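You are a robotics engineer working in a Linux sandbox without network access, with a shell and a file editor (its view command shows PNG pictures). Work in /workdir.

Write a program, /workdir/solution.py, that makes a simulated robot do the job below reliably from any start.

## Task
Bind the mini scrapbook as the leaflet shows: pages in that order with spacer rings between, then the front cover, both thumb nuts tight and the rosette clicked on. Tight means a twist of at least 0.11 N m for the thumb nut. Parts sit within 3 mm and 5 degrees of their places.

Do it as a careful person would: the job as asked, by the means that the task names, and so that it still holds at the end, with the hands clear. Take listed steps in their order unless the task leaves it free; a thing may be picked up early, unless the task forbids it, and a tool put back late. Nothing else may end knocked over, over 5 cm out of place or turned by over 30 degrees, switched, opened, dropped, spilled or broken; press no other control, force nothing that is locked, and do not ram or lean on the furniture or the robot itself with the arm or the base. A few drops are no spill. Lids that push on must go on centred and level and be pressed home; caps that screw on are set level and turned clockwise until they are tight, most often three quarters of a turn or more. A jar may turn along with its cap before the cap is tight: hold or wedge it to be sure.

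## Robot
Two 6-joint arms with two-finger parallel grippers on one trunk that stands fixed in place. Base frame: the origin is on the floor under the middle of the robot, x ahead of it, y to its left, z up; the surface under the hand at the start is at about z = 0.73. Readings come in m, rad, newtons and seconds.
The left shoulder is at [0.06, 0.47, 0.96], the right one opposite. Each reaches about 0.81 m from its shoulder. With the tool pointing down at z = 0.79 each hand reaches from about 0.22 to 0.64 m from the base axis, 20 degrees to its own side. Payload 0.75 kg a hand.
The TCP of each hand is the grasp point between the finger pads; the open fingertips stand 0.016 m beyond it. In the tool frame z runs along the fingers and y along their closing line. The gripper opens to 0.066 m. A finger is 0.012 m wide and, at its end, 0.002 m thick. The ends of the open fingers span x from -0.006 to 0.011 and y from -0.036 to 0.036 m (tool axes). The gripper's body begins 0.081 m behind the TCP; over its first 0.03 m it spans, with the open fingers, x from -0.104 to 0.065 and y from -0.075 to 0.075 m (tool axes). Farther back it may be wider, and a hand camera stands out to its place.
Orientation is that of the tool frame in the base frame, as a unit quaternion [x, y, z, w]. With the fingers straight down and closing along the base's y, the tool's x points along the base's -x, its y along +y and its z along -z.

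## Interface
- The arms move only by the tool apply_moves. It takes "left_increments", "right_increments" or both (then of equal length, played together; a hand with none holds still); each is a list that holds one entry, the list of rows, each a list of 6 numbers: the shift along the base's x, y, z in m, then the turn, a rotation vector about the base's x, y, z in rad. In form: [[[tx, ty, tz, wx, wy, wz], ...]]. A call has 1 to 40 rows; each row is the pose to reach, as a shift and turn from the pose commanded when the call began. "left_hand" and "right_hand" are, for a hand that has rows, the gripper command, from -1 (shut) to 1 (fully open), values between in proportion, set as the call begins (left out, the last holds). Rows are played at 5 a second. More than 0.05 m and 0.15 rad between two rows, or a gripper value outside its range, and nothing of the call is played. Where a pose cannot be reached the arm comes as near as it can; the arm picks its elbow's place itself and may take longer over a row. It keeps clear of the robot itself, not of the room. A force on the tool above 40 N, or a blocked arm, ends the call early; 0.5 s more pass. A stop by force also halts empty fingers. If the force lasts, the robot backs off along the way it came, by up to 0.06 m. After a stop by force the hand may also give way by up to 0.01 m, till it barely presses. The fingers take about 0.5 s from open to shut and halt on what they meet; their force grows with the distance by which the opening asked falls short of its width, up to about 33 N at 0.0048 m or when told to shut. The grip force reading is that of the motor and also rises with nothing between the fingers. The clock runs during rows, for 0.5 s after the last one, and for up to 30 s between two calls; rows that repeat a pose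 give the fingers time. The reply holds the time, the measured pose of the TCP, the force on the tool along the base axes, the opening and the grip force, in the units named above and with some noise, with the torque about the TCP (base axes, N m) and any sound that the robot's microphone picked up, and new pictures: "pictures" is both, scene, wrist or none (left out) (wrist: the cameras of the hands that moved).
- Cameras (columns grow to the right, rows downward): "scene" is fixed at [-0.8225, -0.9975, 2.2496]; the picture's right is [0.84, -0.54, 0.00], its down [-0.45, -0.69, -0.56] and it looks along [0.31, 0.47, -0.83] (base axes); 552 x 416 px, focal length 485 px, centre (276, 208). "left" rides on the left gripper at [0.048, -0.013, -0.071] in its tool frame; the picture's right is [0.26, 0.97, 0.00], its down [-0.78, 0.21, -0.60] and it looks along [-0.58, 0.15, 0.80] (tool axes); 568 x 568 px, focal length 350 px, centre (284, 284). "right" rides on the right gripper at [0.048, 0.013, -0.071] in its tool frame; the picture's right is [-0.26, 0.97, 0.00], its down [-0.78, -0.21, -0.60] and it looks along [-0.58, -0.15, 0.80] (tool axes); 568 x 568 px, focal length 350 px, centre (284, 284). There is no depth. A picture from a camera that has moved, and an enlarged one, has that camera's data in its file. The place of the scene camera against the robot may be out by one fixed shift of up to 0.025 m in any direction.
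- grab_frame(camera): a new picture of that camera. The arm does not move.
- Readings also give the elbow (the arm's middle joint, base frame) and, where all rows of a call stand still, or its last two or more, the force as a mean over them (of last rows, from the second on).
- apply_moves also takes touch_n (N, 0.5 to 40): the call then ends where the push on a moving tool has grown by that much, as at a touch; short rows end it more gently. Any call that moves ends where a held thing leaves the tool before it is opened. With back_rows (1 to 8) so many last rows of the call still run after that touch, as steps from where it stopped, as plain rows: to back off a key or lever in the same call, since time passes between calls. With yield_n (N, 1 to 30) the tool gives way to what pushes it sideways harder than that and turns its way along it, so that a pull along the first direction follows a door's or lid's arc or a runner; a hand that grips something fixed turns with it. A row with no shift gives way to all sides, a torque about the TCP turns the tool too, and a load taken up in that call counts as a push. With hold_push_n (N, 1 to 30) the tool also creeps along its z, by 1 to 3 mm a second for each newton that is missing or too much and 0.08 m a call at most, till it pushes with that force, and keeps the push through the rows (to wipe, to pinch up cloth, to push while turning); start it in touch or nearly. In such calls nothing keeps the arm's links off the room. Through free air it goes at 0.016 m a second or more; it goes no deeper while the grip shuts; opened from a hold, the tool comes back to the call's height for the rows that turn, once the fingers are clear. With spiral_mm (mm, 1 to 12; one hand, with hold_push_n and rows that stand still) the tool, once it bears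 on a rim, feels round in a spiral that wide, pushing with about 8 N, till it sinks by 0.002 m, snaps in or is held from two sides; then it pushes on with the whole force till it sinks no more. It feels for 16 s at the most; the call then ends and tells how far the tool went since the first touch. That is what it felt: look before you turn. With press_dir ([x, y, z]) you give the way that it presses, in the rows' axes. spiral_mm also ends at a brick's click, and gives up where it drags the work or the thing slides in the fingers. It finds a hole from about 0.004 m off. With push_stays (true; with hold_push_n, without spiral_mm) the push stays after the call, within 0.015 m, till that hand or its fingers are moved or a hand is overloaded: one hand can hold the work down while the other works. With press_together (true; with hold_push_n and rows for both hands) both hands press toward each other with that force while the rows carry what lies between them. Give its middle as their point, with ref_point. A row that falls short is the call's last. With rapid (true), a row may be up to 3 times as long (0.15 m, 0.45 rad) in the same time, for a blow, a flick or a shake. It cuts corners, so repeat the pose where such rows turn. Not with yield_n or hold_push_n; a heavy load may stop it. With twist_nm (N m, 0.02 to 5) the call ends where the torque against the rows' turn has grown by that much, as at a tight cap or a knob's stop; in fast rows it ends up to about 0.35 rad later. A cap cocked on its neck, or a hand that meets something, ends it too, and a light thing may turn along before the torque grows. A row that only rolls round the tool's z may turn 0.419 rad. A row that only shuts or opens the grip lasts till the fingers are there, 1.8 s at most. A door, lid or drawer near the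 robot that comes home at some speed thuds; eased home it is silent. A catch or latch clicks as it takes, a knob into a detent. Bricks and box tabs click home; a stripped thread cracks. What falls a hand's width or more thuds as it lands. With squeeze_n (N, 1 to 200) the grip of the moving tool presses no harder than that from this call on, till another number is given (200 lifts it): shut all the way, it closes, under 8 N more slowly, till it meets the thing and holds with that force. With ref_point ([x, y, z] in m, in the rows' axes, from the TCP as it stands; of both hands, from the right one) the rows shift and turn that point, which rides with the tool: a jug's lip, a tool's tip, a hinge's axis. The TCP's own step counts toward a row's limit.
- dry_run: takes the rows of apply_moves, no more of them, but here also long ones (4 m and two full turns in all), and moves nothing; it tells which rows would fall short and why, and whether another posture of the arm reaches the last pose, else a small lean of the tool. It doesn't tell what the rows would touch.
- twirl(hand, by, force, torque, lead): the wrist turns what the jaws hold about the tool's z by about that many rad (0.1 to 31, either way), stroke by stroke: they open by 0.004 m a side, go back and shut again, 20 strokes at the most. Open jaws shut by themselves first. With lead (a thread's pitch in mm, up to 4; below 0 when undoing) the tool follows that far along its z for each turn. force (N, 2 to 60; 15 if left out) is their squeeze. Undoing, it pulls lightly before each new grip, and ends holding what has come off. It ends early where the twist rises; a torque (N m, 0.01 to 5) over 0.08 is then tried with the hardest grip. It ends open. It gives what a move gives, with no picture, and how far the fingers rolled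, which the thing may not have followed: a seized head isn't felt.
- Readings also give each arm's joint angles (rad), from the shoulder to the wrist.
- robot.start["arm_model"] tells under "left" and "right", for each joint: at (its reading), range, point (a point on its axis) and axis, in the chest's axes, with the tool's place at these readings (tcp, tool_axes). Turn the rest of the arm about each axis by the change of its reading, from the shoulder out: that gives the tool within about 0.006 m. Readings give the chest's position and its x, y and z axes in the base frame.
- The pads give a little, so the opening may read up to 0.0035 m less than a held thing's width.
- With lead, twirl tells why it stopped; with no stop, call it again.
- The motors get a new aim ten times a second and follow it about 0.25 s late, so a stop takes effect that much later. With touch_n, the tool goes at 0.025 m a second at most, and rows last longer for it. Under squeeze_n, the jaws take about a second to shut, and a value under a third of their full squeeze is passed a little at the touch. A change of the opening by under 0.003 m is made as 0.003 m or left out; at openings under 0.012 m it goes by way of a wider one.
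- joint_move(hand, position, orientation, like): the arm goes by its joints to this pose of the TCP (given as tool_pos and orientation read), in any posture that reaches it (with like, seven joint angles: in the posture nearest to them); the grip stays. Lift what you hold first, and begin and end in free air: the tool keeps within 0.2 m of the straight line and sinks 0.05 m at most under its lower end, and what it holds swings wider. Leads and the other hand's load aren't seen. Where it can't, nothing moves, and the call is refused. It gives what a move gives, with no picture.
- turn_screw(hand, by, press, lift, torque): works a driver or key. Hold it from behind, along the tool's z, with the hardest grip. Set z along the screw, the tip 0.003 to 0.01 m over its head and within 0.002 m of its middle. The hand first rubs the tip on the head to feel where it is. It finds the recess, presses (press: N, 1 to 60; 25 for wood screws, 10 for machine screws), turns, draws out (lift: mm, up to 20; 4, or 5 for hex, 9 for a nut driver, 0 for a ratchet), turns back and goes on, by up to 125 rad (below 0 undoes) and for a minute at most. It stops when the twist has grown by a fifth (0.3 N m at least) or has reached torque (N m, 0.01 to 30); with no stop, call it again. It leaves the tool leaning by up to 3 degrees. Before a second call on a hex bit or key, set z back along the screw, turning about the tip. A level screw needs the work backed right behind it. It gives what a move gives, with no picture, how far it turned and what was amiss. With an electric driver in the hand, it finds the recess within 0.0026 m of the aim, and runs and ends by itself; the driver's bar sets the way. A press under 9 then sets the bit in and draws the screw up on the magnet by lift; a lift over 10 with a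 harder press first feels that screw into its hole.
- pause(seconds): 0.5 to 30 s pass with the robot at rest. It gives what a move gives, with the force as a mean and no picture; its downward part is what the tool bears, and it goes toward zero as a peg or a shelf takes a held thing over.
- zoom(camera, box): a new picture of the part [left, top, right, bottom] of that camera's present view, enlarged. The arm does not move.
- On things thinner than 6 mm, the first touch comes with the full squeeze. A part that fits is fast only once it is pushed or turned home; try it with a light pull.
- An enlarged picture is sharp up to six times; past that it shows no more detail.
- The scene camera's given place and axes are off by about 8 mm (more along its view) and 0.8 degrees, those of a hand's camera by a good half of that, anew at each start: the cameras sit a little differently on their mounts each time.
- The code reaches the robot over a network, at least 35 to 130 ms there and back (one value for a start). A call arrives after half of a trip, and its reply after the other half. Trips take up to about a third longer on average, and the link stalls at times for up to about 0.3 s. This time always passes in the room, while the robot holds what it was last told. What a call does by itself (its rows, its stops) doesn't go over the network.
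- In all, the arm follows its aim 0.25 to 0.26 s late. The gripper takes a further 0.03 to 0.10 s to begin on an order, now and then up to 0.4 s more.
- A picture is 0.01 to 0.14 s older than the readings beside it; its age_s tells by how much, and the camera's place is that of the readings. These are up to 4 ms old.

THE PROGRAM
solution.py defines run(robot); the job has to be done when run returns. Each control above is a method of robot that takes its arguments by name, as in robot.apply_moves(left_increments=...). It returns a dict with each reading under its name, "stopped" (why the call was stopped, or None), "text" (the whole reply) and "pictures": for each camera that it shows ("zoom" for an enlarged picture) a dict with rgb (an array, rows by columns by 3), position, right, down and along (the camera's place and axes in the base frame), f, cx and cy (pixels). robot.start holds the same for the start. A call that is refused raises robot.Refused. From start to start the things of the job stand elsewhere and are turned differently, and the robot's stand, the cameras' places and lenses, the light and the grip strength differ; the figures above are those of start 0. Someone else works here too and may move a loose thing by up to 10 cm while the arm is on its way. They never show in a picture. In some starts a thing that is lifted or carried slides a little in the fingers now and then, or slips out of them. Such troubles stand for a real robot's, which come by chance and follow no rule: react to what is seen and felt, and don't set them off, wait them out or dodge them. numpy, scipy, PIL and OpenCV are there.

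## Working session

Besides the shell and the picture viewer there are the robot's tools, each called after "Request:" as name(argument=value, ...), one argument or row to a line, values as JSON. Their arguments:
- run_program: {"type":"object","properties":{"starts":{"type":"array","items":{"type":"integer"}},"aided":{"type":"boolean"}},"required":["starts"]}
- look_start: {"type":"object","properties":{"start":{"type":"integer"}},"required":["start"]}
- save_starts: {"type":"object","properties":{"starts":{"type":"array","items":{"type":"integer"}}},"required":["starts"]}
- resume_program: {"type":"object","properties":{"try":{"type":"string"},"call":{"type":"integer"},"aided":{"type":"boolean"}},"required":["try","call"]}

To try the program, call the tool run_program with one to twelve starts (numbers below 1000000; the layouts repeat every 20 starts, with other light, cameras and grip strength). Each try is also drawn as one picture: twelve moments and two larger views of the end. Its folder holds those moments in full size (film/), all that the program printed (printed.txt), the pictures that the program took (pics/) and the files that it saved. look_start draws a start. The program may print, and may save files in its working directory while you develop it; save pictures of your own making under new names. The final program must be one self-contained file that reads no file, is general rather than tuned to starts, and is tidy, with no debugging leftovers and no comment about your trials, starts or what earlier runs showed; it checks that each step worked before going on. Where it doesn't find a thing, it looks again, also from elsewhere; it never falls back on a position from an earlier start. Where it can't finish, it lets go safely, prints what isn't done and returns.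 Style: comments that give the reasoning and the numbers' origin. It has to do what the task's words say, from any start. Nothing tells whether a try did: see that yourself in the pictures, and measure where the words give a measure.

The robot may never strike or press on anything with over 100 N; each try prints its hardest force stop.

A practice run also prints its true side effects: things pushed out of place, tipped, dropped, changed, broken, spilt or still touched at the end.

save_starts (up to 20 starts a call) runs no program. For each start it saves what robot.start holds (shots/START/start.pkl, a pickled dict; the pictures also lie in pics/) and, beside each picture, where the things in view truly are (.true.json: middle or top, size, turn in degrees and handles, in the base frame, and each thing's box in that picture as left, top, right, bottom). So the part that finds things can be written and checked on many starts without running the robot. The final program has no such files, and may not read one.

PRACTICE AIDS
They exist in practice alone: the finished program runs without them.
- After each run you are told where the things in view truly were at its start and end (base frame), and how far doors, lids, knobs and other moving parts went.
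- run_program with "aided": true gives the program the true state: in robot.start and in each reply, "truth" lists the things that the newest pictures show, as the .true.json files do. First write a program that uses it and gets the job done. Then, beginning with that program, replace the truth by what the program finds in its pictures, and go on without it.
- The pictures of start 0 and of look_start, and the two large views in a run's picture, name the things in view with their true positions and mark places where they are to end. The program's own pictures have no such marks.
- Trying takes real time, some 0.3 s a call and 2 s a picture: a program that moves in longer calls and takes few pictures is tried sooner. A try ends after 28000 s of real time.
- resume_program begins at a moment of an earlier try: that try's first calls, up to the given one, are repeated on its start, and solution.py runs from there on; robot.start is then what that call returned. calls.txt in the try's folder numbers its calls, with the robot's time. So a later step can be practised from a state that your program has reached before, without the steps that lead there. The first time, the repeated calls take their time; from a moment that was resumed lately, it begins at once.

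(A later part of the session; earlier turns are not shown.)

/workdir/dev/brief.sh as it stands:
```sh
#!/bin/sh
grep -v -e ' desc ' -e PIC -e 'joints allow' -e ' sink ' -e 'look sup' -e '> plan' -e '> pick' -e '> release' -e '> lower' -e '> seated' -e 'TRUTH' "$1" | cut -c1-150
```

View /workdir/dev/a.png

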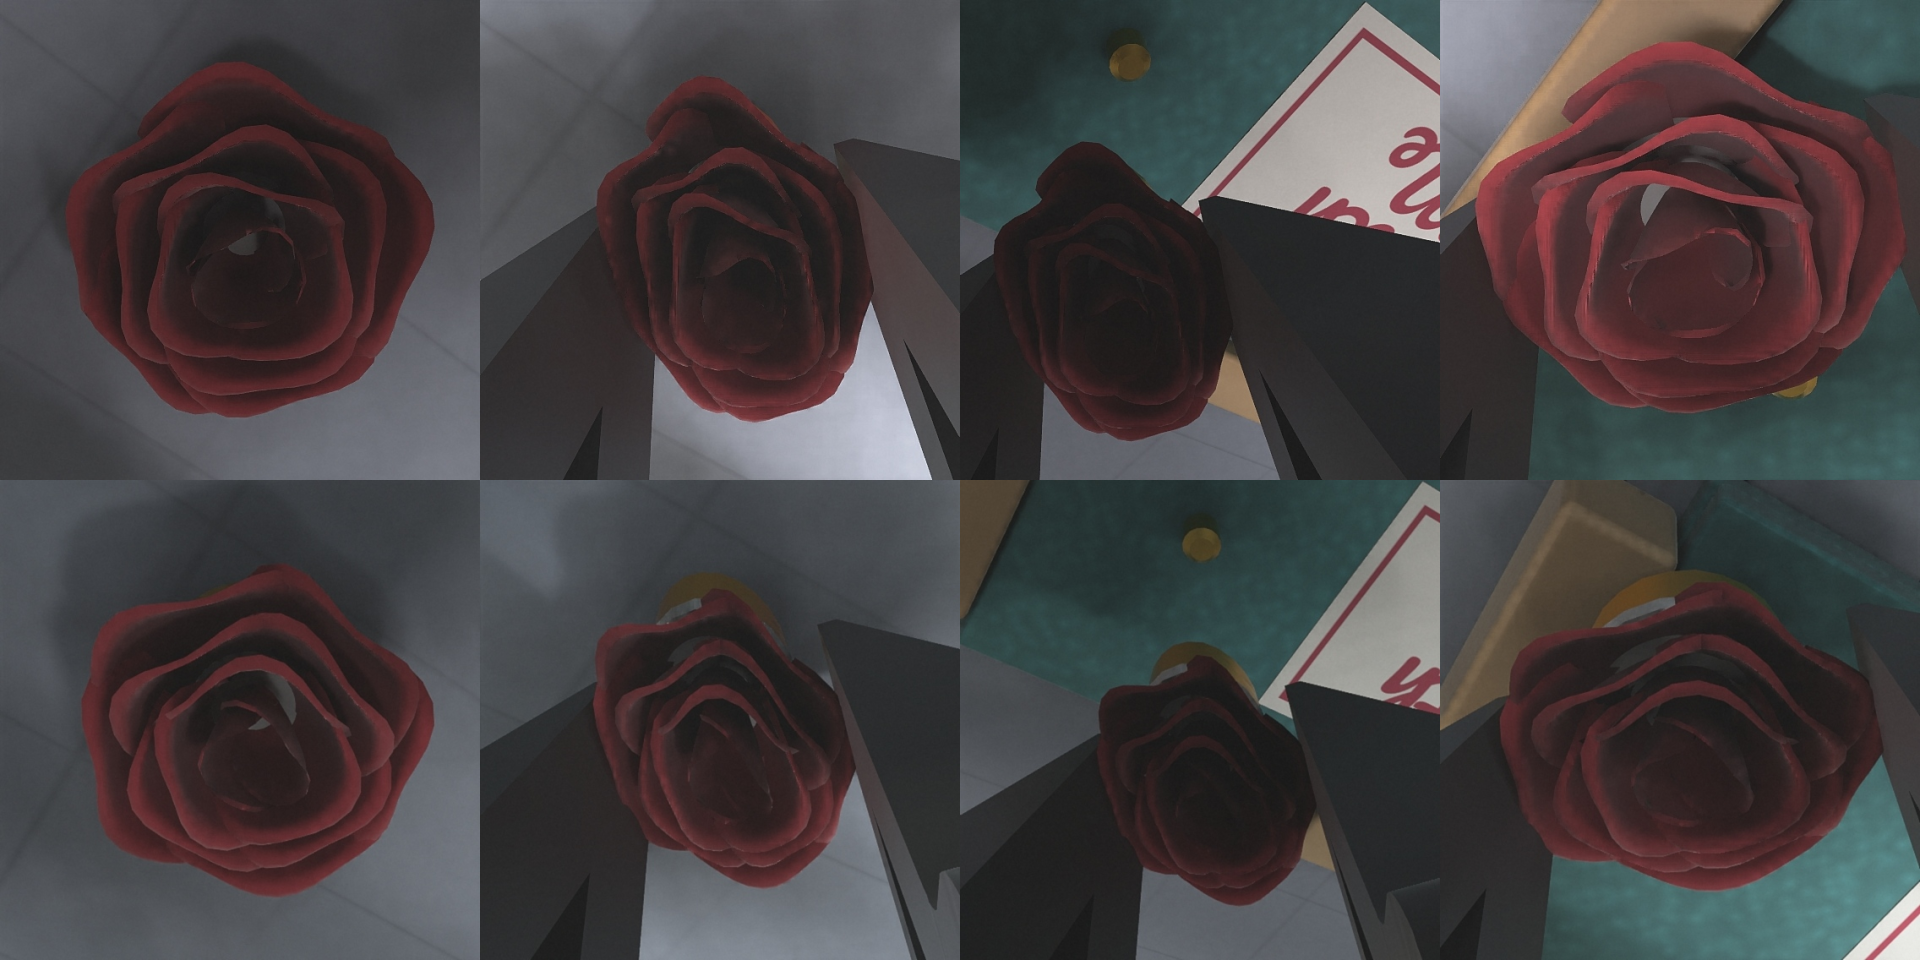

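```bash
cd /workdir && for s in 0 15; do echo == $s; dev/brief.sh runs/027_start$s/log.txt | awk '/> screw/{f=1} f' | grep -v -e ' back ' | cut -c1-150 | awk 'NR<=100' ; done
```

```text
== 0
 130.4 > screw thumb nut
 130.4 > mount thumb nut
 130.4 > search thumb nut
 132.4    r see thumb nut 0.96 [ 1.4  0.4 -1.2] 2.9 
 132.4   plan left lean 16 at [-92.7   8.1  -1.2] yaw -60
 138.5    l see thumb nut 0.92 [ 0.8 -0.5  1.7] 0.1 
 147.1   width 0.0 -> 16.8 force 32.6
 147.1    l see thumb nut 1.00 [ 0.  -0.3 -0. ] 0.2 
 148.6 > thread left
 151.0    l see thumb nut 1.00 [-0. -0.  0.] 0.6 
 159.1    l see thumb nut 1.00 [ 0.  -0.1  0.1] 0.2 
 159.1    l in [-0.6  0.4 -3.6] 0.0 [-2.   3.1  2.5]
 159.1 < thread True
 161.0   width 29.8 -> 29.6 force 0.1
 161.0 > stance left thumb nut
 167.8 > run_down left thumb nut 
 172.7 turn -2.1 -1.7 z-0.6 az -79 lean 14 w 17.2 g 9 tw 0.03 e [ -4 -17 -13   9   1 -11] [(495, 31, 810, 58, 1)]
 178.2 turn 1.3 -0.6 z5.1 az -91 lean 18 w 16.4 g 10 tw 0.02 e [ -4 -15  -8   1  -2  -4] [(497, 31, 817, -22, 2)]
 184.3 turn -1.1 -0.7 z0.7 az -79 lean 14 w 16.4 g 9 tw 0.02 e [ -2 -17 -10   2   1  -3] [(496, 33, 809, -101, 1)]
 189.5 turn -1.1 -0.3 z3.1 az -91 lean 17 w 16.4 g 10 tw 0.02 e [ -3 -20  -2   9  -7  -9] [(497, 33, 813, 157, 2)]
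 194.4 turn -2.4 -1.7 z0.5 az -90 lean 16 w 16.0 g 9 tw 0.00 e [ -4 -17 -17  12   6 -17] [(495, 32, 812, 68, 1)]
 194.4 > stance left thumb nut
 207.7 turn -0.4 -0.9 z1.6 az -80 lean 14 w 16.4 g 9 tw 0.04 e [ -3 -20  -3   2  -2  -2] [(497, 30, 810, -9, 1)]
 212.7 turn -1.6 -1.4 z0.5 az -90 lean 16 w 16.4 g 9 tw -0.01 e [ -5 -19 -15  12   9 -20] [(495, 31, 811, -112, 1)]
 212.7 > stance left thumb nut
 225.6 turn -1.7 -2.3 z-4.3 az -79 lean 14 w 14.4 g 8 tw -0.02 e [ -6 -25  -9   9   1 -14] [(495, 29, 812, 170, 3)]
 225.6 > stance left thumb nut
 238.2 turn -2.8 -2.4 z-4.0 az -91 lean 16 w 14.4 g 8 tw 0.03 e [ -4 -24 -14  11   2 -13] [(494, 32, 813, 69, 4)]
 238.2 > stance left thumb nut
 251.1 turn -1.2 -1.1 z-0.8 az -90 lean 17 w 16.4 g 9 tw -0.02 e [ -4 -16 -14  10   7 -17] [(496, 31, 812, -22, 2)]
 251.1 > stance left thumb nut
 264.3 turn -1.6 -1.0 z0.6 az -79 lean 14 w 16.4 g 10 tw 0.00 e [ -4 -15 -11   9   1  -9] [(496, 32, 808, -101, 1)]
 269.4 turn -1.2 -1.1 z1.4 az -91 lean 17 w 16.4 g 9 tw -0.01 e [ -3 -13 -22   7   9  -9] [(496, 33, 811, 158, 2)]
 269.4 > stance left thumb nut
 283.3 turn -2.6 -1.9 z-1.9 az -79 lean 14 w 16.0 g 9 tw 0.03 e [ -2 -19 -12   3  -2  -9] [(495, 30, 810, 80, 2)]
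 283.3 > stance left thumb nut
 296.8 turn -1.3 -0.7 z-0.1 az -79 lean 14 w 17.2 g 9 tw 0.02 e [ -4 -17 -12   9   5 -12] [(497, 31, 807, 14, 0)]
 302.4 turn -1.0 -1.0 z1.3 az -90 lean 17 w 16.4 g 9 tw -0.01 e [ -4 -17 -16   8   3 -13] [(496, 32, 810, -67, 1)]
 302.4 > stance left thumb nut
 315.6 turn -2.2 -2.2 z-1.1 az -91 lean 17 w 16.4 g 8 tw 0.04 e [ -3 -18 -18   8   6  -9] [(495, 32, 811, -157, 2)]
 315.6 > stance left thumb nut
 328.1 turn -1.2 -0.0 z1.6 az -79 lean 14 w 16.4 g 9 tw -0.06 e [ -2 -16 -11   6   5  -8] [(497, 32, 808, 124, 1)]
 333.9 turn -0.9 -0.3 z-0.1 az -79 lean 14 w 16.4 g 9 tw -0.03 e [ -3 -16 -16   7   7  -9] [(497, 32, 807, 79, 1)]
 339.5 turn -0.5 -1.0 z1.7 az -91 lean 18 w 16.4 g 9 tw 0.04 e [ -4 -17 -19   7   3  -6] [(496, 32, 810, -23, 1)]
 339.5 > stance left thumb nut
 352.4 turn -2.5 -4.3 z-6.0 az -91 lean 17 w 14.0 g 10 tw 0.00 e [ -5 -26 -15   9   0  -8] [(492, 30, 812, -112, 5)]
 352.4 > stance left thumb nut
 365.2 turn -2.1 -1.4 z-0.7 az -79 lean 14 w 16.4 g 9 tw 0.02 e [ -5 -16 -15  12   4 -17] [(496, 32, 806, 169, 1)]
 370.5 turn 0.3 -0.0 z3.6 az -91 lean 17 w 16.4 g 9 tw 0.01 e [ -3 -16 -12   4   1  -5] [(497, 31, 813, 67, 2)]
 375.2 turn -1.5 -1.6 z-0.4 az -90 lean 17 w 16.4 g 9 tw -0.03 e [ -6 -16 -24  15  10 -21] [(495, 31, 809, -22, 1)]
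 375.2 > stance left thumb nut
 388.6 turn -2.8 -1.1 z-5.8 az -79 lean 14 w 16.4 g 9 tw 0.01 e [ -2 -20 -24   4  16 -12] [(496, 31, 804, -100, 0)]
 388.6 > stance left thumb nut
 401.8 turn -1.9 -1.9 z-3.1 az -79 lean 14 w 16.4 g 8 tw 0.03 e [ -5 -18 -20   9  11 -10] [(495, 31, 807, -146, 2)]
 401.8 > stance left thumb nut
 414.9 turn -2.9 -2.9 z-2.2 az -91 lean 17 w 17.2 g 9 tw 0.00 e [ -3 -18 -21   6   5  -2] [(494, 31, 809, 134, 3)]
 414.9 > stance left thumb nut
 429.3 turn -4.0 -2.4 z-3.1 az -91 lean 17 w 16.0 g 8 tw 0.02 e [ -1 -17 -24   7   6  -3] [(495, 29, 810, 133, 4)]
 429.3 > tighten left thumb nut
 429.3 > stance left thumb nut
 441.7 TEXT stopped in row 5 (left hand): the torque grew by the amount asked; the commanded pose is now the measured one
 442.5 turn -3.4 0.1 z-7.4 az -36 lean 12 w 15.6 g 33 tw 0.04 e [  0 -14 -12   2   8  -1] [(498, 31, 804, 127, 0)]
 442.5 > stance left thumb nut
 452.7 TEXT stopped in row 5 (left hand): the torque grew by the amount asked; the commanded pose is now the measured one
 453.5 turn -0.7 -0.0 z-1.1 az -40 lean 12 w 16.0 g 33 tw 0.12 e [  0 -16  -7   1   0  -7] [(498, 31, 804, 121, 0)]
 457.8 TEXT stopped in row 5 (left hand): the torque grew by the amount asked; the commanded pose is now the measured one
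 458.6 turn -1.3 -0.5 z-0.5 az -38 lean 12 w 16.0 g 33 tw 0.04 e [ -1 -15  -7   3  -1  -7] [(497, 31, 804, 122, 0)]
 462.6 TEXT stopped in row 5 (left hand): the torque grew by the amount asked; the commanded pose is now the measured one
 463.4 turn -1.8 -0.7 z-1.4 az -38 lean 12 w 16.0 g 33 tw -0.02 e [ -1 -14 -10   4   3  -6] [(497, 31, 804, 122, 0)]
 463.4 < tighten True
 465.2   width 29.8 -> 29.6 force 0.1
 467.8    l see thumb nut 0.96 [ 0.7 -1.2 -0.9] 0.3 
 467.8 < seated True
 467.8 > screw thumb nut
 467.8 > mount thumb nut
 467.8 > search thumb nut
 472.9    r see thumb nut 0.96 [-0.4 -0.6 -1.2] 0.3 
 472.9   plan left lean 9 at [-75.   65.5  -1.2] yaw -55
 478.9    l see thumb nut 1.00 [0.4 0.2 1. ] 0.3 
 485.6   width 0.0 -> 16.4 force 32.8
 485.6    l see thumb nut 1.00 [ 0.1 -0.2  0. ] 0.4 
 487.1 > thread left
 489.1    l see thumb nut 0.96 [-0. -0. -0.] 0.6 
 498.6    l see thumb nut 1.00 [ 0. -0.  0.] 0.2 
 498.6    l in [ 0.3  0.5 -1.6] 0.0 [-0.4 -0.5  5.2]
 500.4    l see thumb nut 1.00 [0.1 0.  0. ] 1.1 
 507.2    l see thumb nut 1.00 [ 0. -0.  0.] 1.6 
 507.2    l in [ 1.  -0.8 -2.9] 0.0 [ 0.  -0.5  3.1]
 507.2 < thread True
 508.7   width 29.8 -> 29.6 force 0.1
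 508.7 > stance left thumb nut
 516.0 > run_down left thumb nut 
 521.8 turn -4.3 4.7 z-1.3 az -124 lean 11 w 16.4 g 8 tw 0.02 e [  1 -19 -11  12 -13 -13] [(463, 31, 812, -56, 3), (501, 30, 805, 121, 3)]
 521.8 > stance left thumb nut
 537.1 turn -0.6 -0.1 z0.5 az -116 lean 14 w 16.4 g 8 tw -0.00 e [ -3 -19 -11   6  12  -7] [(457, 30, 813, 177, 2), (496, 29, 809, 122, 2)]
 537.1 > stance left thumb nut
 551.5 turn -1.3 -1.2 z0.1 az -116 lean 13 w 16.4 g 9 tw 0.02 e [ -3 -17 -14   9   8 -10] [(458, 33, 811, 42, 1), (496, 32, 808, 122, 1)]
 551.5 > stance left thumb nut
 564.7 turn -2.1 -0.3 z1.0 az -105 lean 8 w 16.4 g 9 tw 0.04 e [  0 -15 -12   5   4  -8] [(458, 32, 809, -81, 1), (496, 33, 806, 123, 1)]
 570.9 turn -2.5 5.0 z2.5 az -124 lean 11 w 16.8 g 9 tw 0.02 e [ -1 -16  -9  11 -21 -19] [(462, 30, 811, 125, 3), (500, 30, 806, 122, 3)]
== 15
 151.1 > screw thumb nut
 151.1 > mount thumb nut
 151.1 > search thumb nut
 153.2    r see thumb nut 0.97 [-0.   0.6 -0.8] 1.0 
 153.2   plan left lean 25 at [-74.6   5.6  -0.8] yaw -54
 159.1    l see thumb nut 0.96 [-0.1 -0.3  0.5] 0.1 
 164.7   width 0.0 -> 16.6 force 33.4
 164.7    l see thumb nut 1.00 [ 0.4 -0.2  0. ] 0.3 
 166.1 > thread left
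 168.3    l see thumb nut 0.80 [ 0.  -0.1 -0. ] 0.1 
 176.5    l see thumb nut 0.80 [-0.1 -0.   0. ] 0.5 
 176.5    l in [ 0.2 -0.1 -4.8] 0.0 [ 3.3 -2.5  4. ]
 176.5 < thread True
 178.1   width 29.8 -> 29.5 force 0.0
 178.1 > stance left thumb nut
 185.6 > run_down left thumb nut 
 190.0 turn -2.4 0.4 z-2.9 az -64 lean 24 w 16.2 g 8 tw -0.00 e [ -2 -23 -13   9   8  -6] [(548, 32, 810, 49, 1)]
 190.0 > stance left thumb nut
 201.8 turn 0.3 0.2 z2.4 az -64 lean 24 w 16.4 g 9 tw -0.03 e [ -2 -18  -7   3   8   0] [(547, 33, 809, 3, 1)]
 206.3 turn -0.5 0.7 z0.7 az -64 lean 24 w 16.4 g 10 tw 0.05 e [ -3 -18 -10  10   8  -9] [(548, 32, 810, -42, 1)]
 210.9 turn 0.2 0.4 z1.8 az -64 lean 24 w 16.4 g 9 tw -0.05 e [ -4 -16 -13  11   8  -7] [(548, 32, 809, -86, 0)]
 215.5 turn 0.9 0.3 z2.8 az -64 lean 25 w 16.4 g 10 tw -0.01 e [ -4 -12 -18   5  13  -7] [(548, 32, 808, -131, 0)]
 220.0 turn 1.9 1.5 z4.6 az -64 lean 25 w 16.4 g 10 tw 0.01 e [ -3 -15  -7   8   5 -10] [(549, 32, 811, -176, 1)]
 224.7 turn 0.3 0.4 z1.9 az -64 lean 24 w 16.4 g 9 tw -0.00 e [ -3 -19  -6   6   8  -4] [(548, 32, 808, 138, 1)]
 229.1 turn -1.3 1.3 z0.0 az -64 lean 24 w 16.4 g 10 tw -0.01 e [ -2 -15 -18   9  13  -9] [(550, 30, 809, 94, 1)]
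 233.7 turn 2.1 0.9 z2.6 az -64 lean 25 w 16.4 g 10 tw -0.01 e [ -4 -17 -10   7   7  -7] [(549, 31, 809, 49, 0)]
 238.5 turn 0.8 0.6 z2.5 az -64 lean 25 w 16.4 g 9 tw 0.02 e [ -2 -16 -11   2  10  -3] [(548, 32, 809, 4, 1)]
 243.1 turn 0.4 0.8 z2.1 az -64 lean 24 w 16.4 g 9 tw 0.01 e [ -4 -17 -10  10   7 -11] [(548, 32, 808, -41, 1)]
 247.6 turn 0.3 0.5 z2.3 az -64 lean 25 w 16.4 g 9 tw -0.01 e [ -2 -15 -13   4   9  -5] [(548, 32, 808, -86, 1)]
 252.2 turn 0.8 0.8 z4.0 az -64 lean 25 w 16.4 g 9 tw 0.01 e [ -3 -15  -8   8   3  -5] [(548, 32, 810, -131, 1)]
 257.0 turn -0.7 0.2 z3.6 az -64 lean 24 w 16.4 g 9 tw -0.02 e [ -3 -17  -2   9  -4  -8] [(547, 32, 808, -176, 1)]
 261.6 turn -0.6 -0.2 z1.5 az -64 lean 24 w 16.4 g 10 tw -0.03 e [ -4 -16 -12   7  12  -7] [(547, 32, 807, 139, 0)]
 266.2 turn 0.5 0.5 z2.1 az -64 lean 24 w 16.4 g 9 tw 0.02 e [ -4 -16 -11  10   7 -12] [(548, 32, 808, 94, 1)]
 270.7 turn 1.1 0.3 z3.6 az -64 lean 25 w 16.4 g 9 tw -0.02 e [ -4 -15 -10   8   8 -13] [(548, 31, 810, 49, 0)]
 275.6 turn -0.8 1.3 z1.7 az -64 lean 24 w 16.4 g 10 tw -0.03 e [ -1 -19  -5   7   1  -8] [(549, 32, 808, 4, 1)]
 280.1 turn -0.1 0.7 z2.0 az -64 lean 24 w 16.4 g 9 tw 0.03 e [ -3 -14 -15   9  13  -5] [(548, 32, 808, -41, 1)]
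 284.7 turn 1.5 0.8 z3.6 az -64 lean 25 w 16.4 g 9 tw -0.00 e [ -2 -14 -12   1   9  -1] [(548, 32, 807, -87, 1)]
 289.6 turn -0.2 0.0 z0.9 az -64 lean 24 w 16.4 g 10 tw -0.02 e [ -4 -17 -12  10   6 -12] [(547, 32, 807, -131, 1)]
 294.1 turn 0.7 0.4 z1.5 az -64 lean 25 w 16.4 g 10 tw 0.01 e [ -3 -16 -15   5  11  -7] [(548, 32, 807, -176, 1)]
 299.1 turn 1.8 1.3 z3.6 az -64 lean 25 w 16.4 g 10 tw -0.02 e [ -3 -17  -7   7   6 -11] [(550, 31, 808, 139, 1)]
 303.7 turn -1.2 0.8 z1.6 az -64 lean 24 w 16.4 g 10 tw -0.01 e [ -1 -17  -8   6   2  -8] [(549, 31, 808, 94, 1)]
 308.8 turn -0.1 0.4 z2.7 az -64 lean 24 w 16.4 g 9 tw -0.04 e [ -3 -16  -7   7   3 -10] [(548, 32, 808, 49, 1)]
 313.4 turn 0.5 0.6 z3.0 az -64 lean 24 w 16.4 g 9 tw -0.04 e [ -4 -16  -9   9   9 -11] [(549, 31, 807, 4, 0)]
 317.8 turn 0.7 0.4 z2.9 az -64 lean 24 w 16.4 g 10 tw -0.06 e [ -4 -16  -8   9   8  -9] [(548, 31, 808, -41, 1)]
 322.6 turn -0.2 0.7 z3.1 az -64 lean 24 w 16.4 g 10 tw -0.00 e [ -2 -17  -6   6   2  -6] [(548, 32, 806, -86, 1)]
 327.1 turn -1.0 0.6 z0.9 az -64 lean 24 w 16.4 g 9 tw -0.04 e [ -2 -19  -7   8   4  -9] [(548, 32, 807, -131, 1)]
 332.1 turn 0.4 1.0 z3.0 az -64 lean 24 w 16.4 g 9 tw 0.02 e [ -3 -19  -1  11   0  -8] [(548, 32, 808, -176, 1)]
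 336.7 turn -1.8 0.0 z-0.1 az -64 lean 24 w 16.4 g 10 tw -0.03 e [ -4 -16 -15  11  12 -11] [(547, 33, 807, 138, 1)]
 341.7 turn 2.5 -0.7 z1.1 az -64 lean 25 w 16.4 g 10 tw -0.03 e [ -7 -18 -12   9  13 -13] [(546, 32, 806, 94, 1)]
 341.7 > stance left thumb nut
 354.3 turn -0.7 -1.0 z-0.5 az -64 lean 24 w 16.4 g 9 tw -0.04 e [ -6 -19 -11  13   8 -15] [(546, 33, 806, 49, 1)]
 354.3 > stance left thumb nut
 366.4 turn -1.0 -0.6 z-1.2 az -64 lean 24 w 16.4 g 9 tw -0.01 e [ -3 -16 -12   4   5  -3] [(546, 33, 806, 3, 2)]
 366.4 > stance left thumb nut
 378.7 turn 0.2 -0.0 z2.5 az -64 lean 25 w 16.4 g 10 tw -0.00 e [ -2 -17  -9  -1   8  -2] [(547, 33, 806, -41, 1)]
 383.7 turn -0.0 -0.1 z0.5 az -64 lean 24 w 16.4 g 9 tw -0.03 e [ -4 -15 -18   6  14  -5] [(548, 31, 805, -86, 0)]
 388.4 turn 1.4 0.9 z1.6 az -64 lean 25 w 16.4 g 9 tw 0.01 e [ -4 -13 -21  10  16  -9] [(549, 32, 805, -131, 1)]
 393.0 turn 3.4 0.2 z3.0 az -65 lean 25 w 16.2 g 10 tw -0.00 e [ -5 -17 -11   3  10  -1] [(548, 32, 805, -176, 1)]
 397.6 turn -0.2 0.2 z-0.2 az -64 lean 24 w 16.4 g 9 tw -0.03 e [ -3 -20 -10   5   5  -8] [(547, 33, 806, 139, 1)]
 397.6 > stance left thumb nut
 409.2 turn -0.8 0.4 z-0.4 az -64 lean 24 w 16.4 g 9 tw 0.01 e [ -3 -20  -2  11  -1 -12] [(547, 33, 807, 94, 1)]
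 409.2 > stance left thumb nut
 421.3 turn -0.8 0.3 z0.1 az -65 lean 25 w 16.4 g 8 tw -0.00 e [ -1 -19 -11   1   8   3] [(548, 32, 806, 49, 1)]
 421.3 > stance left thumb nut
 433.1 turn -2.9 -0.4 z-2.4 az -64 lean 24 w 16.4 g 8 tw -0.04 e [ -2 -20 -15   6   4  -5] [(547, 33, 806, 4, 1)]
 433.1 > stance left thumb nut
 444.9 turn 0.4 -0.6 z-0.2 az -64 lean 25 w 16.4 g 10 tw 0.01 e [ -4 -18 -13   4  15  -6] [(547, 32, 804, -41, 0)]
 444.9 > stance left thumb nut
 458.9 turn -2.3 -0.4 z-3.1 az -76 lean 28 w 16.4 g 9 tw -0.03 e [ -3 -17 -27   9  22  -2] [(546, 35, 806, -98, 3)]
 458.9 > stance left thumb nut
 471.6 turn -2.9 -0.7 z-1.6 az -64 lean 24 w 16.4 g 9 tw -0.00 e [ -1 -17 -21   2   7   2] [(546, 33, 806, -132, 2)]
 471.6 > stance left thumb nut
 484.5 turn -2.2 0.2 z-0.8 az -64 lean 24 w 16.4 g 8 tw -0.03 e [ -2 -19 -15   8   7  -5] [(547, 33, 805, -176, 2)]
 484.5 > stance left thumb nut
 497.4 turn -1.9 -0.3 z-5.2 az -64 lean 24 w 16.4 g 9 tw -0.01 e [ -3 -13 -28   7  20  -5] [(547, 33, 805, 138, 1)]
 497.4 > stance left thumb nut
 510.5 turn -1.7 -0.9 z-2.5 az -64 lean 25 w 17.3 g 12 tw 0.08 e [ -4 -16 -23   6  16 -11] [(547, 32, 805, 107, 1)]
 510.5 > tighten left thumb nut
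 510.5 > stance left thumb nut
 522.7 TEXT stopped in row 4 (left hand): the torque grew by the amount asked; the commanded pose is now the measured one
 523.5 turn -2.5 -0.5 z-4.9 az -32 lean 22 w 16.7 g 33 tw 0.01 e [ -1 -15 -10   3   3  -2] [(547, 31, 804, 111, 0)]
 523.5 > stance left thumb nut
 536.0 turn -1.1 -0.3 z-2.8 az -53 lean 23 w 15.8 g 33 tw 0.14 e [ -1 -17 -12  -3   6  -5] [(547, 32, 804, 104, 1)]
 536.0 > stance left thumb nut
 547.2 turn 0.2 0.2 z0.4 az -53 lean 23 w 16.4 g 33 tw -0.06 e [ -3 -17  -6   5   5  -8] [(548, 31, 804, 96, 0)]
 550.8 TEXT stopped in row 4 (left hand): the torque grew by the amount asked; the commanded pose is now the measured one
 551.5 turn 0.4 -0.1 z0.5 az -31 lean 23 w 16.6 g 33 tw 0.02 e [  0 -16  -8   2   3  -5] [(549, 31, 804, 96, 0)]
 554.5 TEXT stopped in row 4 (left hand): the torque grew by the amount asked; the commanded pose is now the measured one
 555.3 turn 1.5 -0.0 z1.2 az -31 lean 23 w 16.6 g 33 tw -0.01 e [  0 -16  -5   0  -1   0] [(549, 31, 804, 96, 0)]
 555.3 < tighten True
 556.4   width 29.8 -> 29.5 force 0.1
 559.0    l see thumb nut 0.94 [ 0.9 -0.2 -0.2] 0.3 
 559.0 < seated True
 559.0 > screw thumb nut
 559.0 > mount thumb nut
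 559.0 > search thumb nut
 564.1    r see thumb nut 0.92 [ 0.3 -0.2 -1. ] 0.5 
 564.1   plan left lean 18 at [-74.3  65.9  -1. ] yaw -50
 570.0    l see thumb nut 0.97 [ 0.3 -0.6  0.6] 0.5 
 577.3   width 0.0 -> 16.7 force 32.9
```

```bash
cd /workdir && grep -v -e ' desc ' -e PIC -e 'look sup' -e '> plan' -e ' back ' runs/027_start1/log.txt | awk '/> screw/{f=1} f' | cut -c1-170 | head -150
```

```text
 135.6 > screw thumb nut
 135.6 > mount thumb nut
 135.6 > pick thumb nut
 135.6 > search thumb nut
 137.8    r see thumb nut 0.95 [-0.1  0.1 -0.1] 0.5 
 137.8   plan right lean 9 at [-74.7   5.1  -0.1] yaw 88
 141.0    r see thumb nut 0.93 [ 0.   0.2 -0.1] 0.0 
 147.3   width 0.0 -> 16.8 force 25.1
 147.3 TRUTH nut(308,-65,754|90|0)
 147.3    r see thumb nut 0.95 [ 0.4 -0.1 -0. ] 0.8 
 148.8 > thread right
 151.5 TRUTH nut(444,-21,839|58|1)
 151.5    r see thumb nut 0.91 [-0.1  0.  -0. ] 1.1 
 158.0    r sink 0.0 [0.2 0.1 5.5] -0.2 [2.  2.5 3.3]
 159.0    r sink 0.0 [ 0.3 -0.1  1.3] -0.4 [2.9 2.  3.2]
 159.9    r sink 0.7 [-0.1 -0.3  0.5] -0.4 [2.3 2.4 3.4]
 159.9 TRUTH nut(446,-19,810|57|0) rosette(413,-138,765|-128|16)
 159.9    r see thumb nut 1.00 [0.  0.  0.1] 0.1 
 159.9    r in [-0.1  0.2 -3.1] 0.0 [2.3 2.4 3.4]
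 159.9 < thread True
 159.9 > release right
 161.4   width 29.8 -> 30.0 force 0.1
 161.4 > stance right thumb nut
 169.0 > run_down right thumb nut 
 173.7 turn -1.7 -0.5 z-2.5 az -7 lean 8 w 17.2 g 9 tw -0.01 e [  3 -27   2 -12  -3  20] [(446, -20, 811, -57, 2)]
 173.7 > stance right thumb nut
 187.6 turn -1.2 0.2 z2.3 az -18 lean 12 w 16.5 g 9 tw -0.04 e [  4 -19  -3 -15   2  21] [(446, -19, 812, -175, 3)]
 193.2 turn -1.5 -0.4 z0.9 az -18 lean 11 w 16.2 g 9 tw -0.05 e [  4 -19  -7 -13   6  17] [(446, -19, 810, 50, 2)]
 198.3 turn -1.1 0.8 z2.8 az -18 lean 12 w 16.2 g 10 tw -0.01 e [  3 -20   2 -11  -4  18] [(445, -18, 811, -85, 3)]
 204.1 turn -0.1 -20.5 z0.5 az -26 lean 2 w 13.9 g 9 tw 0.06 e [ -4 -21   7   7   2   5] [(446, -42, 817, 131, 13)]
 210.1 turn 2.6 -16.9 z-0.3 az -25 lean 2 w 13.2 g 8 tw 0.01 e [ -5 -24  10  12  -6   7] [(444, -37, 821, -2, 6)]
 210.1 > stance right thumb nut
 223.8 turn -0.7 -0.3 z0.4 az -7 lean 8 w 0.0 g 4 tw -0.02 e [  2 -18  -8  -5   6  11] [(441, -43, 816, -2, 0)]
 223.8 > stance right thumb nut
 238.6 turn -0.4 -0.2 z0.6 az -7 lean 8 w 0.7 g 0 tw 0.02 e [  3 -21  -3  -7   2  10] [(441, -53, 809, -3, 10)]
 238.6 > tighten right thumb nut
 244.1 turn 0.1 -0.3 z0.6 az 38 lean 5 w 0.0 g 20 tw 0.01 e [  2 -16  -1  -1  -2   3] [(441, -53, 809, -3, 10)]
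 244.1 > stance right thumb nut
 254.7 turn -0.8 0.1 z0.7 az 39 lean 5 w 0.0 g 20 tw 0.04 e [  3 -18  -3  -6  -2   7] [(441, -53, 809, -3, 10)]
 254.7 > stance right thumb nut
 265.9 turn 0.2 0.2 z2.0 az 39 lean 5 w 0.0 g 20 tw -0.01 e [  1 -19   6   0  -8   4] [(441, -53, 809, -3, 10)]
 265.9 < tighten False
 267.1   width 29.8 -> 30.0 force 0.1
 267.1 > seated right thumb nut 
 269.8 TRUTH cover(426,12,767|124|10) nut(307,10,753|100|0) nut(441,-53,809|-3|10) rosette(294,-62,757|107|180) cover(426,8,790|124|10)
 269.8    r see thumb nut 0.07 [ 1.4 -0.2 -3. ] 3.0 
 269.8 < seated None
 269.8 > mount thumb nut
 269.8 > pick thumb nut
 269.8   plan right lean 9 at [63.4 50.7 55.3] yaw 50
 272.4    r see thumb nut 0.11 [ 1.5 -5.  -0.6] 8.2 
 272.4 > search thumb nut
 274.6    r see thumb nut 0.07 [ 0.8 -2.9 -1.5] 6.0 
 274.6    r see thumb nut 0.05 [ 0.9 -0.4 -0.1] 2.0 
 274.6    r see thumb nut 0.17 [-3.3 -0.3  0.6] 1.5 
 274.6    r see thumb nut 0.25 [-2.8 -0.5 -2.6] 2.8 
 274.6    r see thumb nut 0.24 [1.8 2.2 2.7] 5.4 
 274.6    r see thumb nut 0.34 [-2.6  4.3 -3.6] 3.9 
 274.6    r see thumb nut 0.31 [-0.2 -0.   0.6] 6.9 
 274.6    r see thumb nut 0.30 [-5.5 -1.  -2.3] 5.0 
 274.6    r see thumb nut 0.25 [ 2.1 -2.9 -2.2] 4.2 
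 274.6    r see thumb nut 0.17 [ 4.8 -3.   0.1] 7.5 
 278.9    r see thumb nut 0.24 [ 2.2 -1.7 -2.8] 5.7 
 278.9    r see thumb nut 0.23 [-3.3  0.7  1.4] 12.5 
 278.9    r see thumb nut 0.35 [-0.6 -0.9 -0.8] 8.7 
 278.9    r see thumb nut 0.40 [-0.4 -1.8 -1. ] 9.5 
 278.9    r see thumb nut 0.19 [-3.1  3.9  1.8] 8.9 
 278.9    r see thumb nut 0.22 [-2.5  4.5  0.6] 8.8 
 278.9    r see thumb nut 0.20 [ 3.  -4.6  1. ] 8.3 
 278.9    r see thumb nut 0.24 [-2.2  6.5 -0.9] 9.2 
 278.9    r see thumb nut 0.21 [ 1.6 -3.1  0.9] 8.4 
 278.9    r see thumb nut 0.25 [ 2.3 -3.   1. ] 9.5 
 286.7    l see thumb nut 0.06 [-1.5  2.1 -1.5] 3.5 
 286.7    l see thumb nut 0.03 [-3.7 -0.5  0.4] 5.0 
 286.7    l see thumb nut 0.11 [ 0.9 -1.2 -0.2] 6.3 
 286.7    l see thumb nut 0.18 [0.3 0.1 2.1] 1.4 
 286.7    l see thumb nut 0.22 [ 4.7 -3.9  0.1] 12.1 
 286.7    l see thumb nut 0.28 [ 6.4 -0.5 -2.4] 9.8 
 286.7    l see thumb nut 0.01 [-0.8 -1.5 -0.6] 2.1 
 286.7    l see thumb nut 0.05 [-2.8 -5.5 -0.1] 5.0 
 286.7    l see thumb nut 0.33 [-8.8  3.2  4.1] 8.2 
 286.7    l see thumb nut 0.38 [-5.2  3.5  1.8] 6.9 
 294.4    r see thumb nut 0.74 [-1.3  2.6 -3.5] 9.6 
 294.4   plan right lean 9 at [-89.8  11.7  -3.5] yaw 118
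 298.8    r see thumb nut 0.76 [ 2.3 -0.2 -0.7] 0.7 
 314.7 TEXT stops so far: 1, the hardest at 53 N
 314.7 TEXT stopped in row 1 (right hand): the force on the tool passed its limit at 53 N (the readings are from after the stop); the commanded pose is now the measured o
 315.5 TEXT stops so far: 1, the hardest at 53 N
 315.5   width 0.0 -> 33.7 force 0.7
 315.5 > release right
 316.5 TEXT stops so far: 1, the hardest at 53 N
 316.5   width 29.8 -> 29.7 force 0.1
 318.1 TEXT stops so far: 1, the hardest at 53 N
 318.1   plan right lean 9 at [-90.7  13.9  -4.2] yaw 119
 320.1 TEXT stops so far: 1, the hardest at 53 N
 320.1 TRUTH rosette(295,-61,757|106|180)
 320.1    r see thumb nut 0.85 [ 1.  -2.4  0.2] 0.6 
 321.4 TEXT stops so far: 1, the hardest at 53 N
 322.9 TEXT stops so far: 1, the hardest at 53 N
 324.1 TEXT stops so far: 1, the hardest at 53 N
 324.9 TEXT stops so far: 1, the hardest at 53 N
 325.8 TEXT stops so far: 1, the hardest at 53 N
 326.6 TEXT stops so far: 1, the hardest at 53 N
 327.4 TEXT stops so far: 1, the hardest at 53 N
 328.2 TEXT stops so far: 1, the hardest at 53 N
 329.1 TEXT stops so far: 1, the hardest at 53 N
 329.9 TEXT stops so far: 1, the hardest at 53 N
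 330.7 TEXT stops so far: 1, the hardest at 53 N
 331.5 TEXT stops so far: 1, the hardest at 53 N
 332.3 TEXT stops so far: 1, the hardest at 53 N
 333.2 TEXT stops so far: 1, the hardest at 53 N
 334.0 TEXT stops so far: 1, the hardest at 53 N
 334.8 TEXT stops so far: 1, the hardest at 53 N
 336.0 TEXT stops so far: 1, the hardest at 53 N
 336.0   width 0.0 -> 17.2 force 24.5
 336.0 TRUTH nut(440,-54,809|-3|10) rosette(295,-61,758|109|175)
 336.0    r see thumb nut 0.18 [-0.7  0.5 -0.1] 8.2 
 337.8 TEXT stops so far: 1, the hardest at 53 N
 337.8 > thread right
 341.4 TEXT stops so far: 1, the hardest at 53 N
 341.4 TRUTH rosette(441,-25,847|46|175) cover(426,8,790|123|10)
 341.4    r see thumb nut 0.23 [0.3 0.  3.6] 2.7 
 342.8 TEXT stops so far: 1, the hardest at 53 N
 343.6 TEXT stops so far: 1, the hardest at 53 N
 344.4 TEXT stops so far: 1, the hardest at 53 N
 345.2 TEXT stops so far: 1, the hardest at 53 N
 346.1 TEXT stops so far: 1, the hardest at 53 N
 346.9 TEXT stops so far: 1, the hardest at 53 N
 347.9 TEXT stops so far: 1, the hardest at 53 N
 348.7 TEXT stops so far: 1, the hardest at 53 N
 348.7    r sink 0.0 [0.2 0.8 7. ] 0.2 [2.  2.3 4.4]
 349.8 TEXT stops so far: 1, the hardest at 53 N
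 349.8    r sink 0.0 [-0.2  0.2  2.8] 0.2 [1. 1. 4.]
 350.6 TEXT stops so far: 1, the hardest at 53 N
 350.6    r sink 0.7 [0.1 0.2 1.4] 0.2 [1.6 2.1 4.5]
 351.4 TEXT stops so far: 1, the hardest at 53 N
 351.4    r sink 0.0 [ 0.   0.2 -0.8] 0.1 [2.8 2.6 3.9]
 351.4 TRUTH rosette(443,-25,817|46|175)
 351.4    r see thumb nut 0.23 [0.4 0.  3.6] 3.5 
 351.4    r in [-0.2  0.  -4.3] 0.0 [2.8 2.6 3.9]
 351.4 < thread True
 351.4 > release right
 353.3 TEXT stops so far: 1, the hardest at 53 N
 353.3   width 29.8 -> 30.0 force 0.1
 353.3 > stance right thumb nut
 355.4 TEXT stops so far: 1, the hardest at 53 N
 356.8 TEXT stops so far: 1, the hardest at 53 N
 358.2 TEXT stops so far: 1, the hardest at 53 N
 359.4 TEXT stops so far: 1, the hardest at 53 N
 360.3 TEXT stops so far: 1, the hardest at 53 N
```

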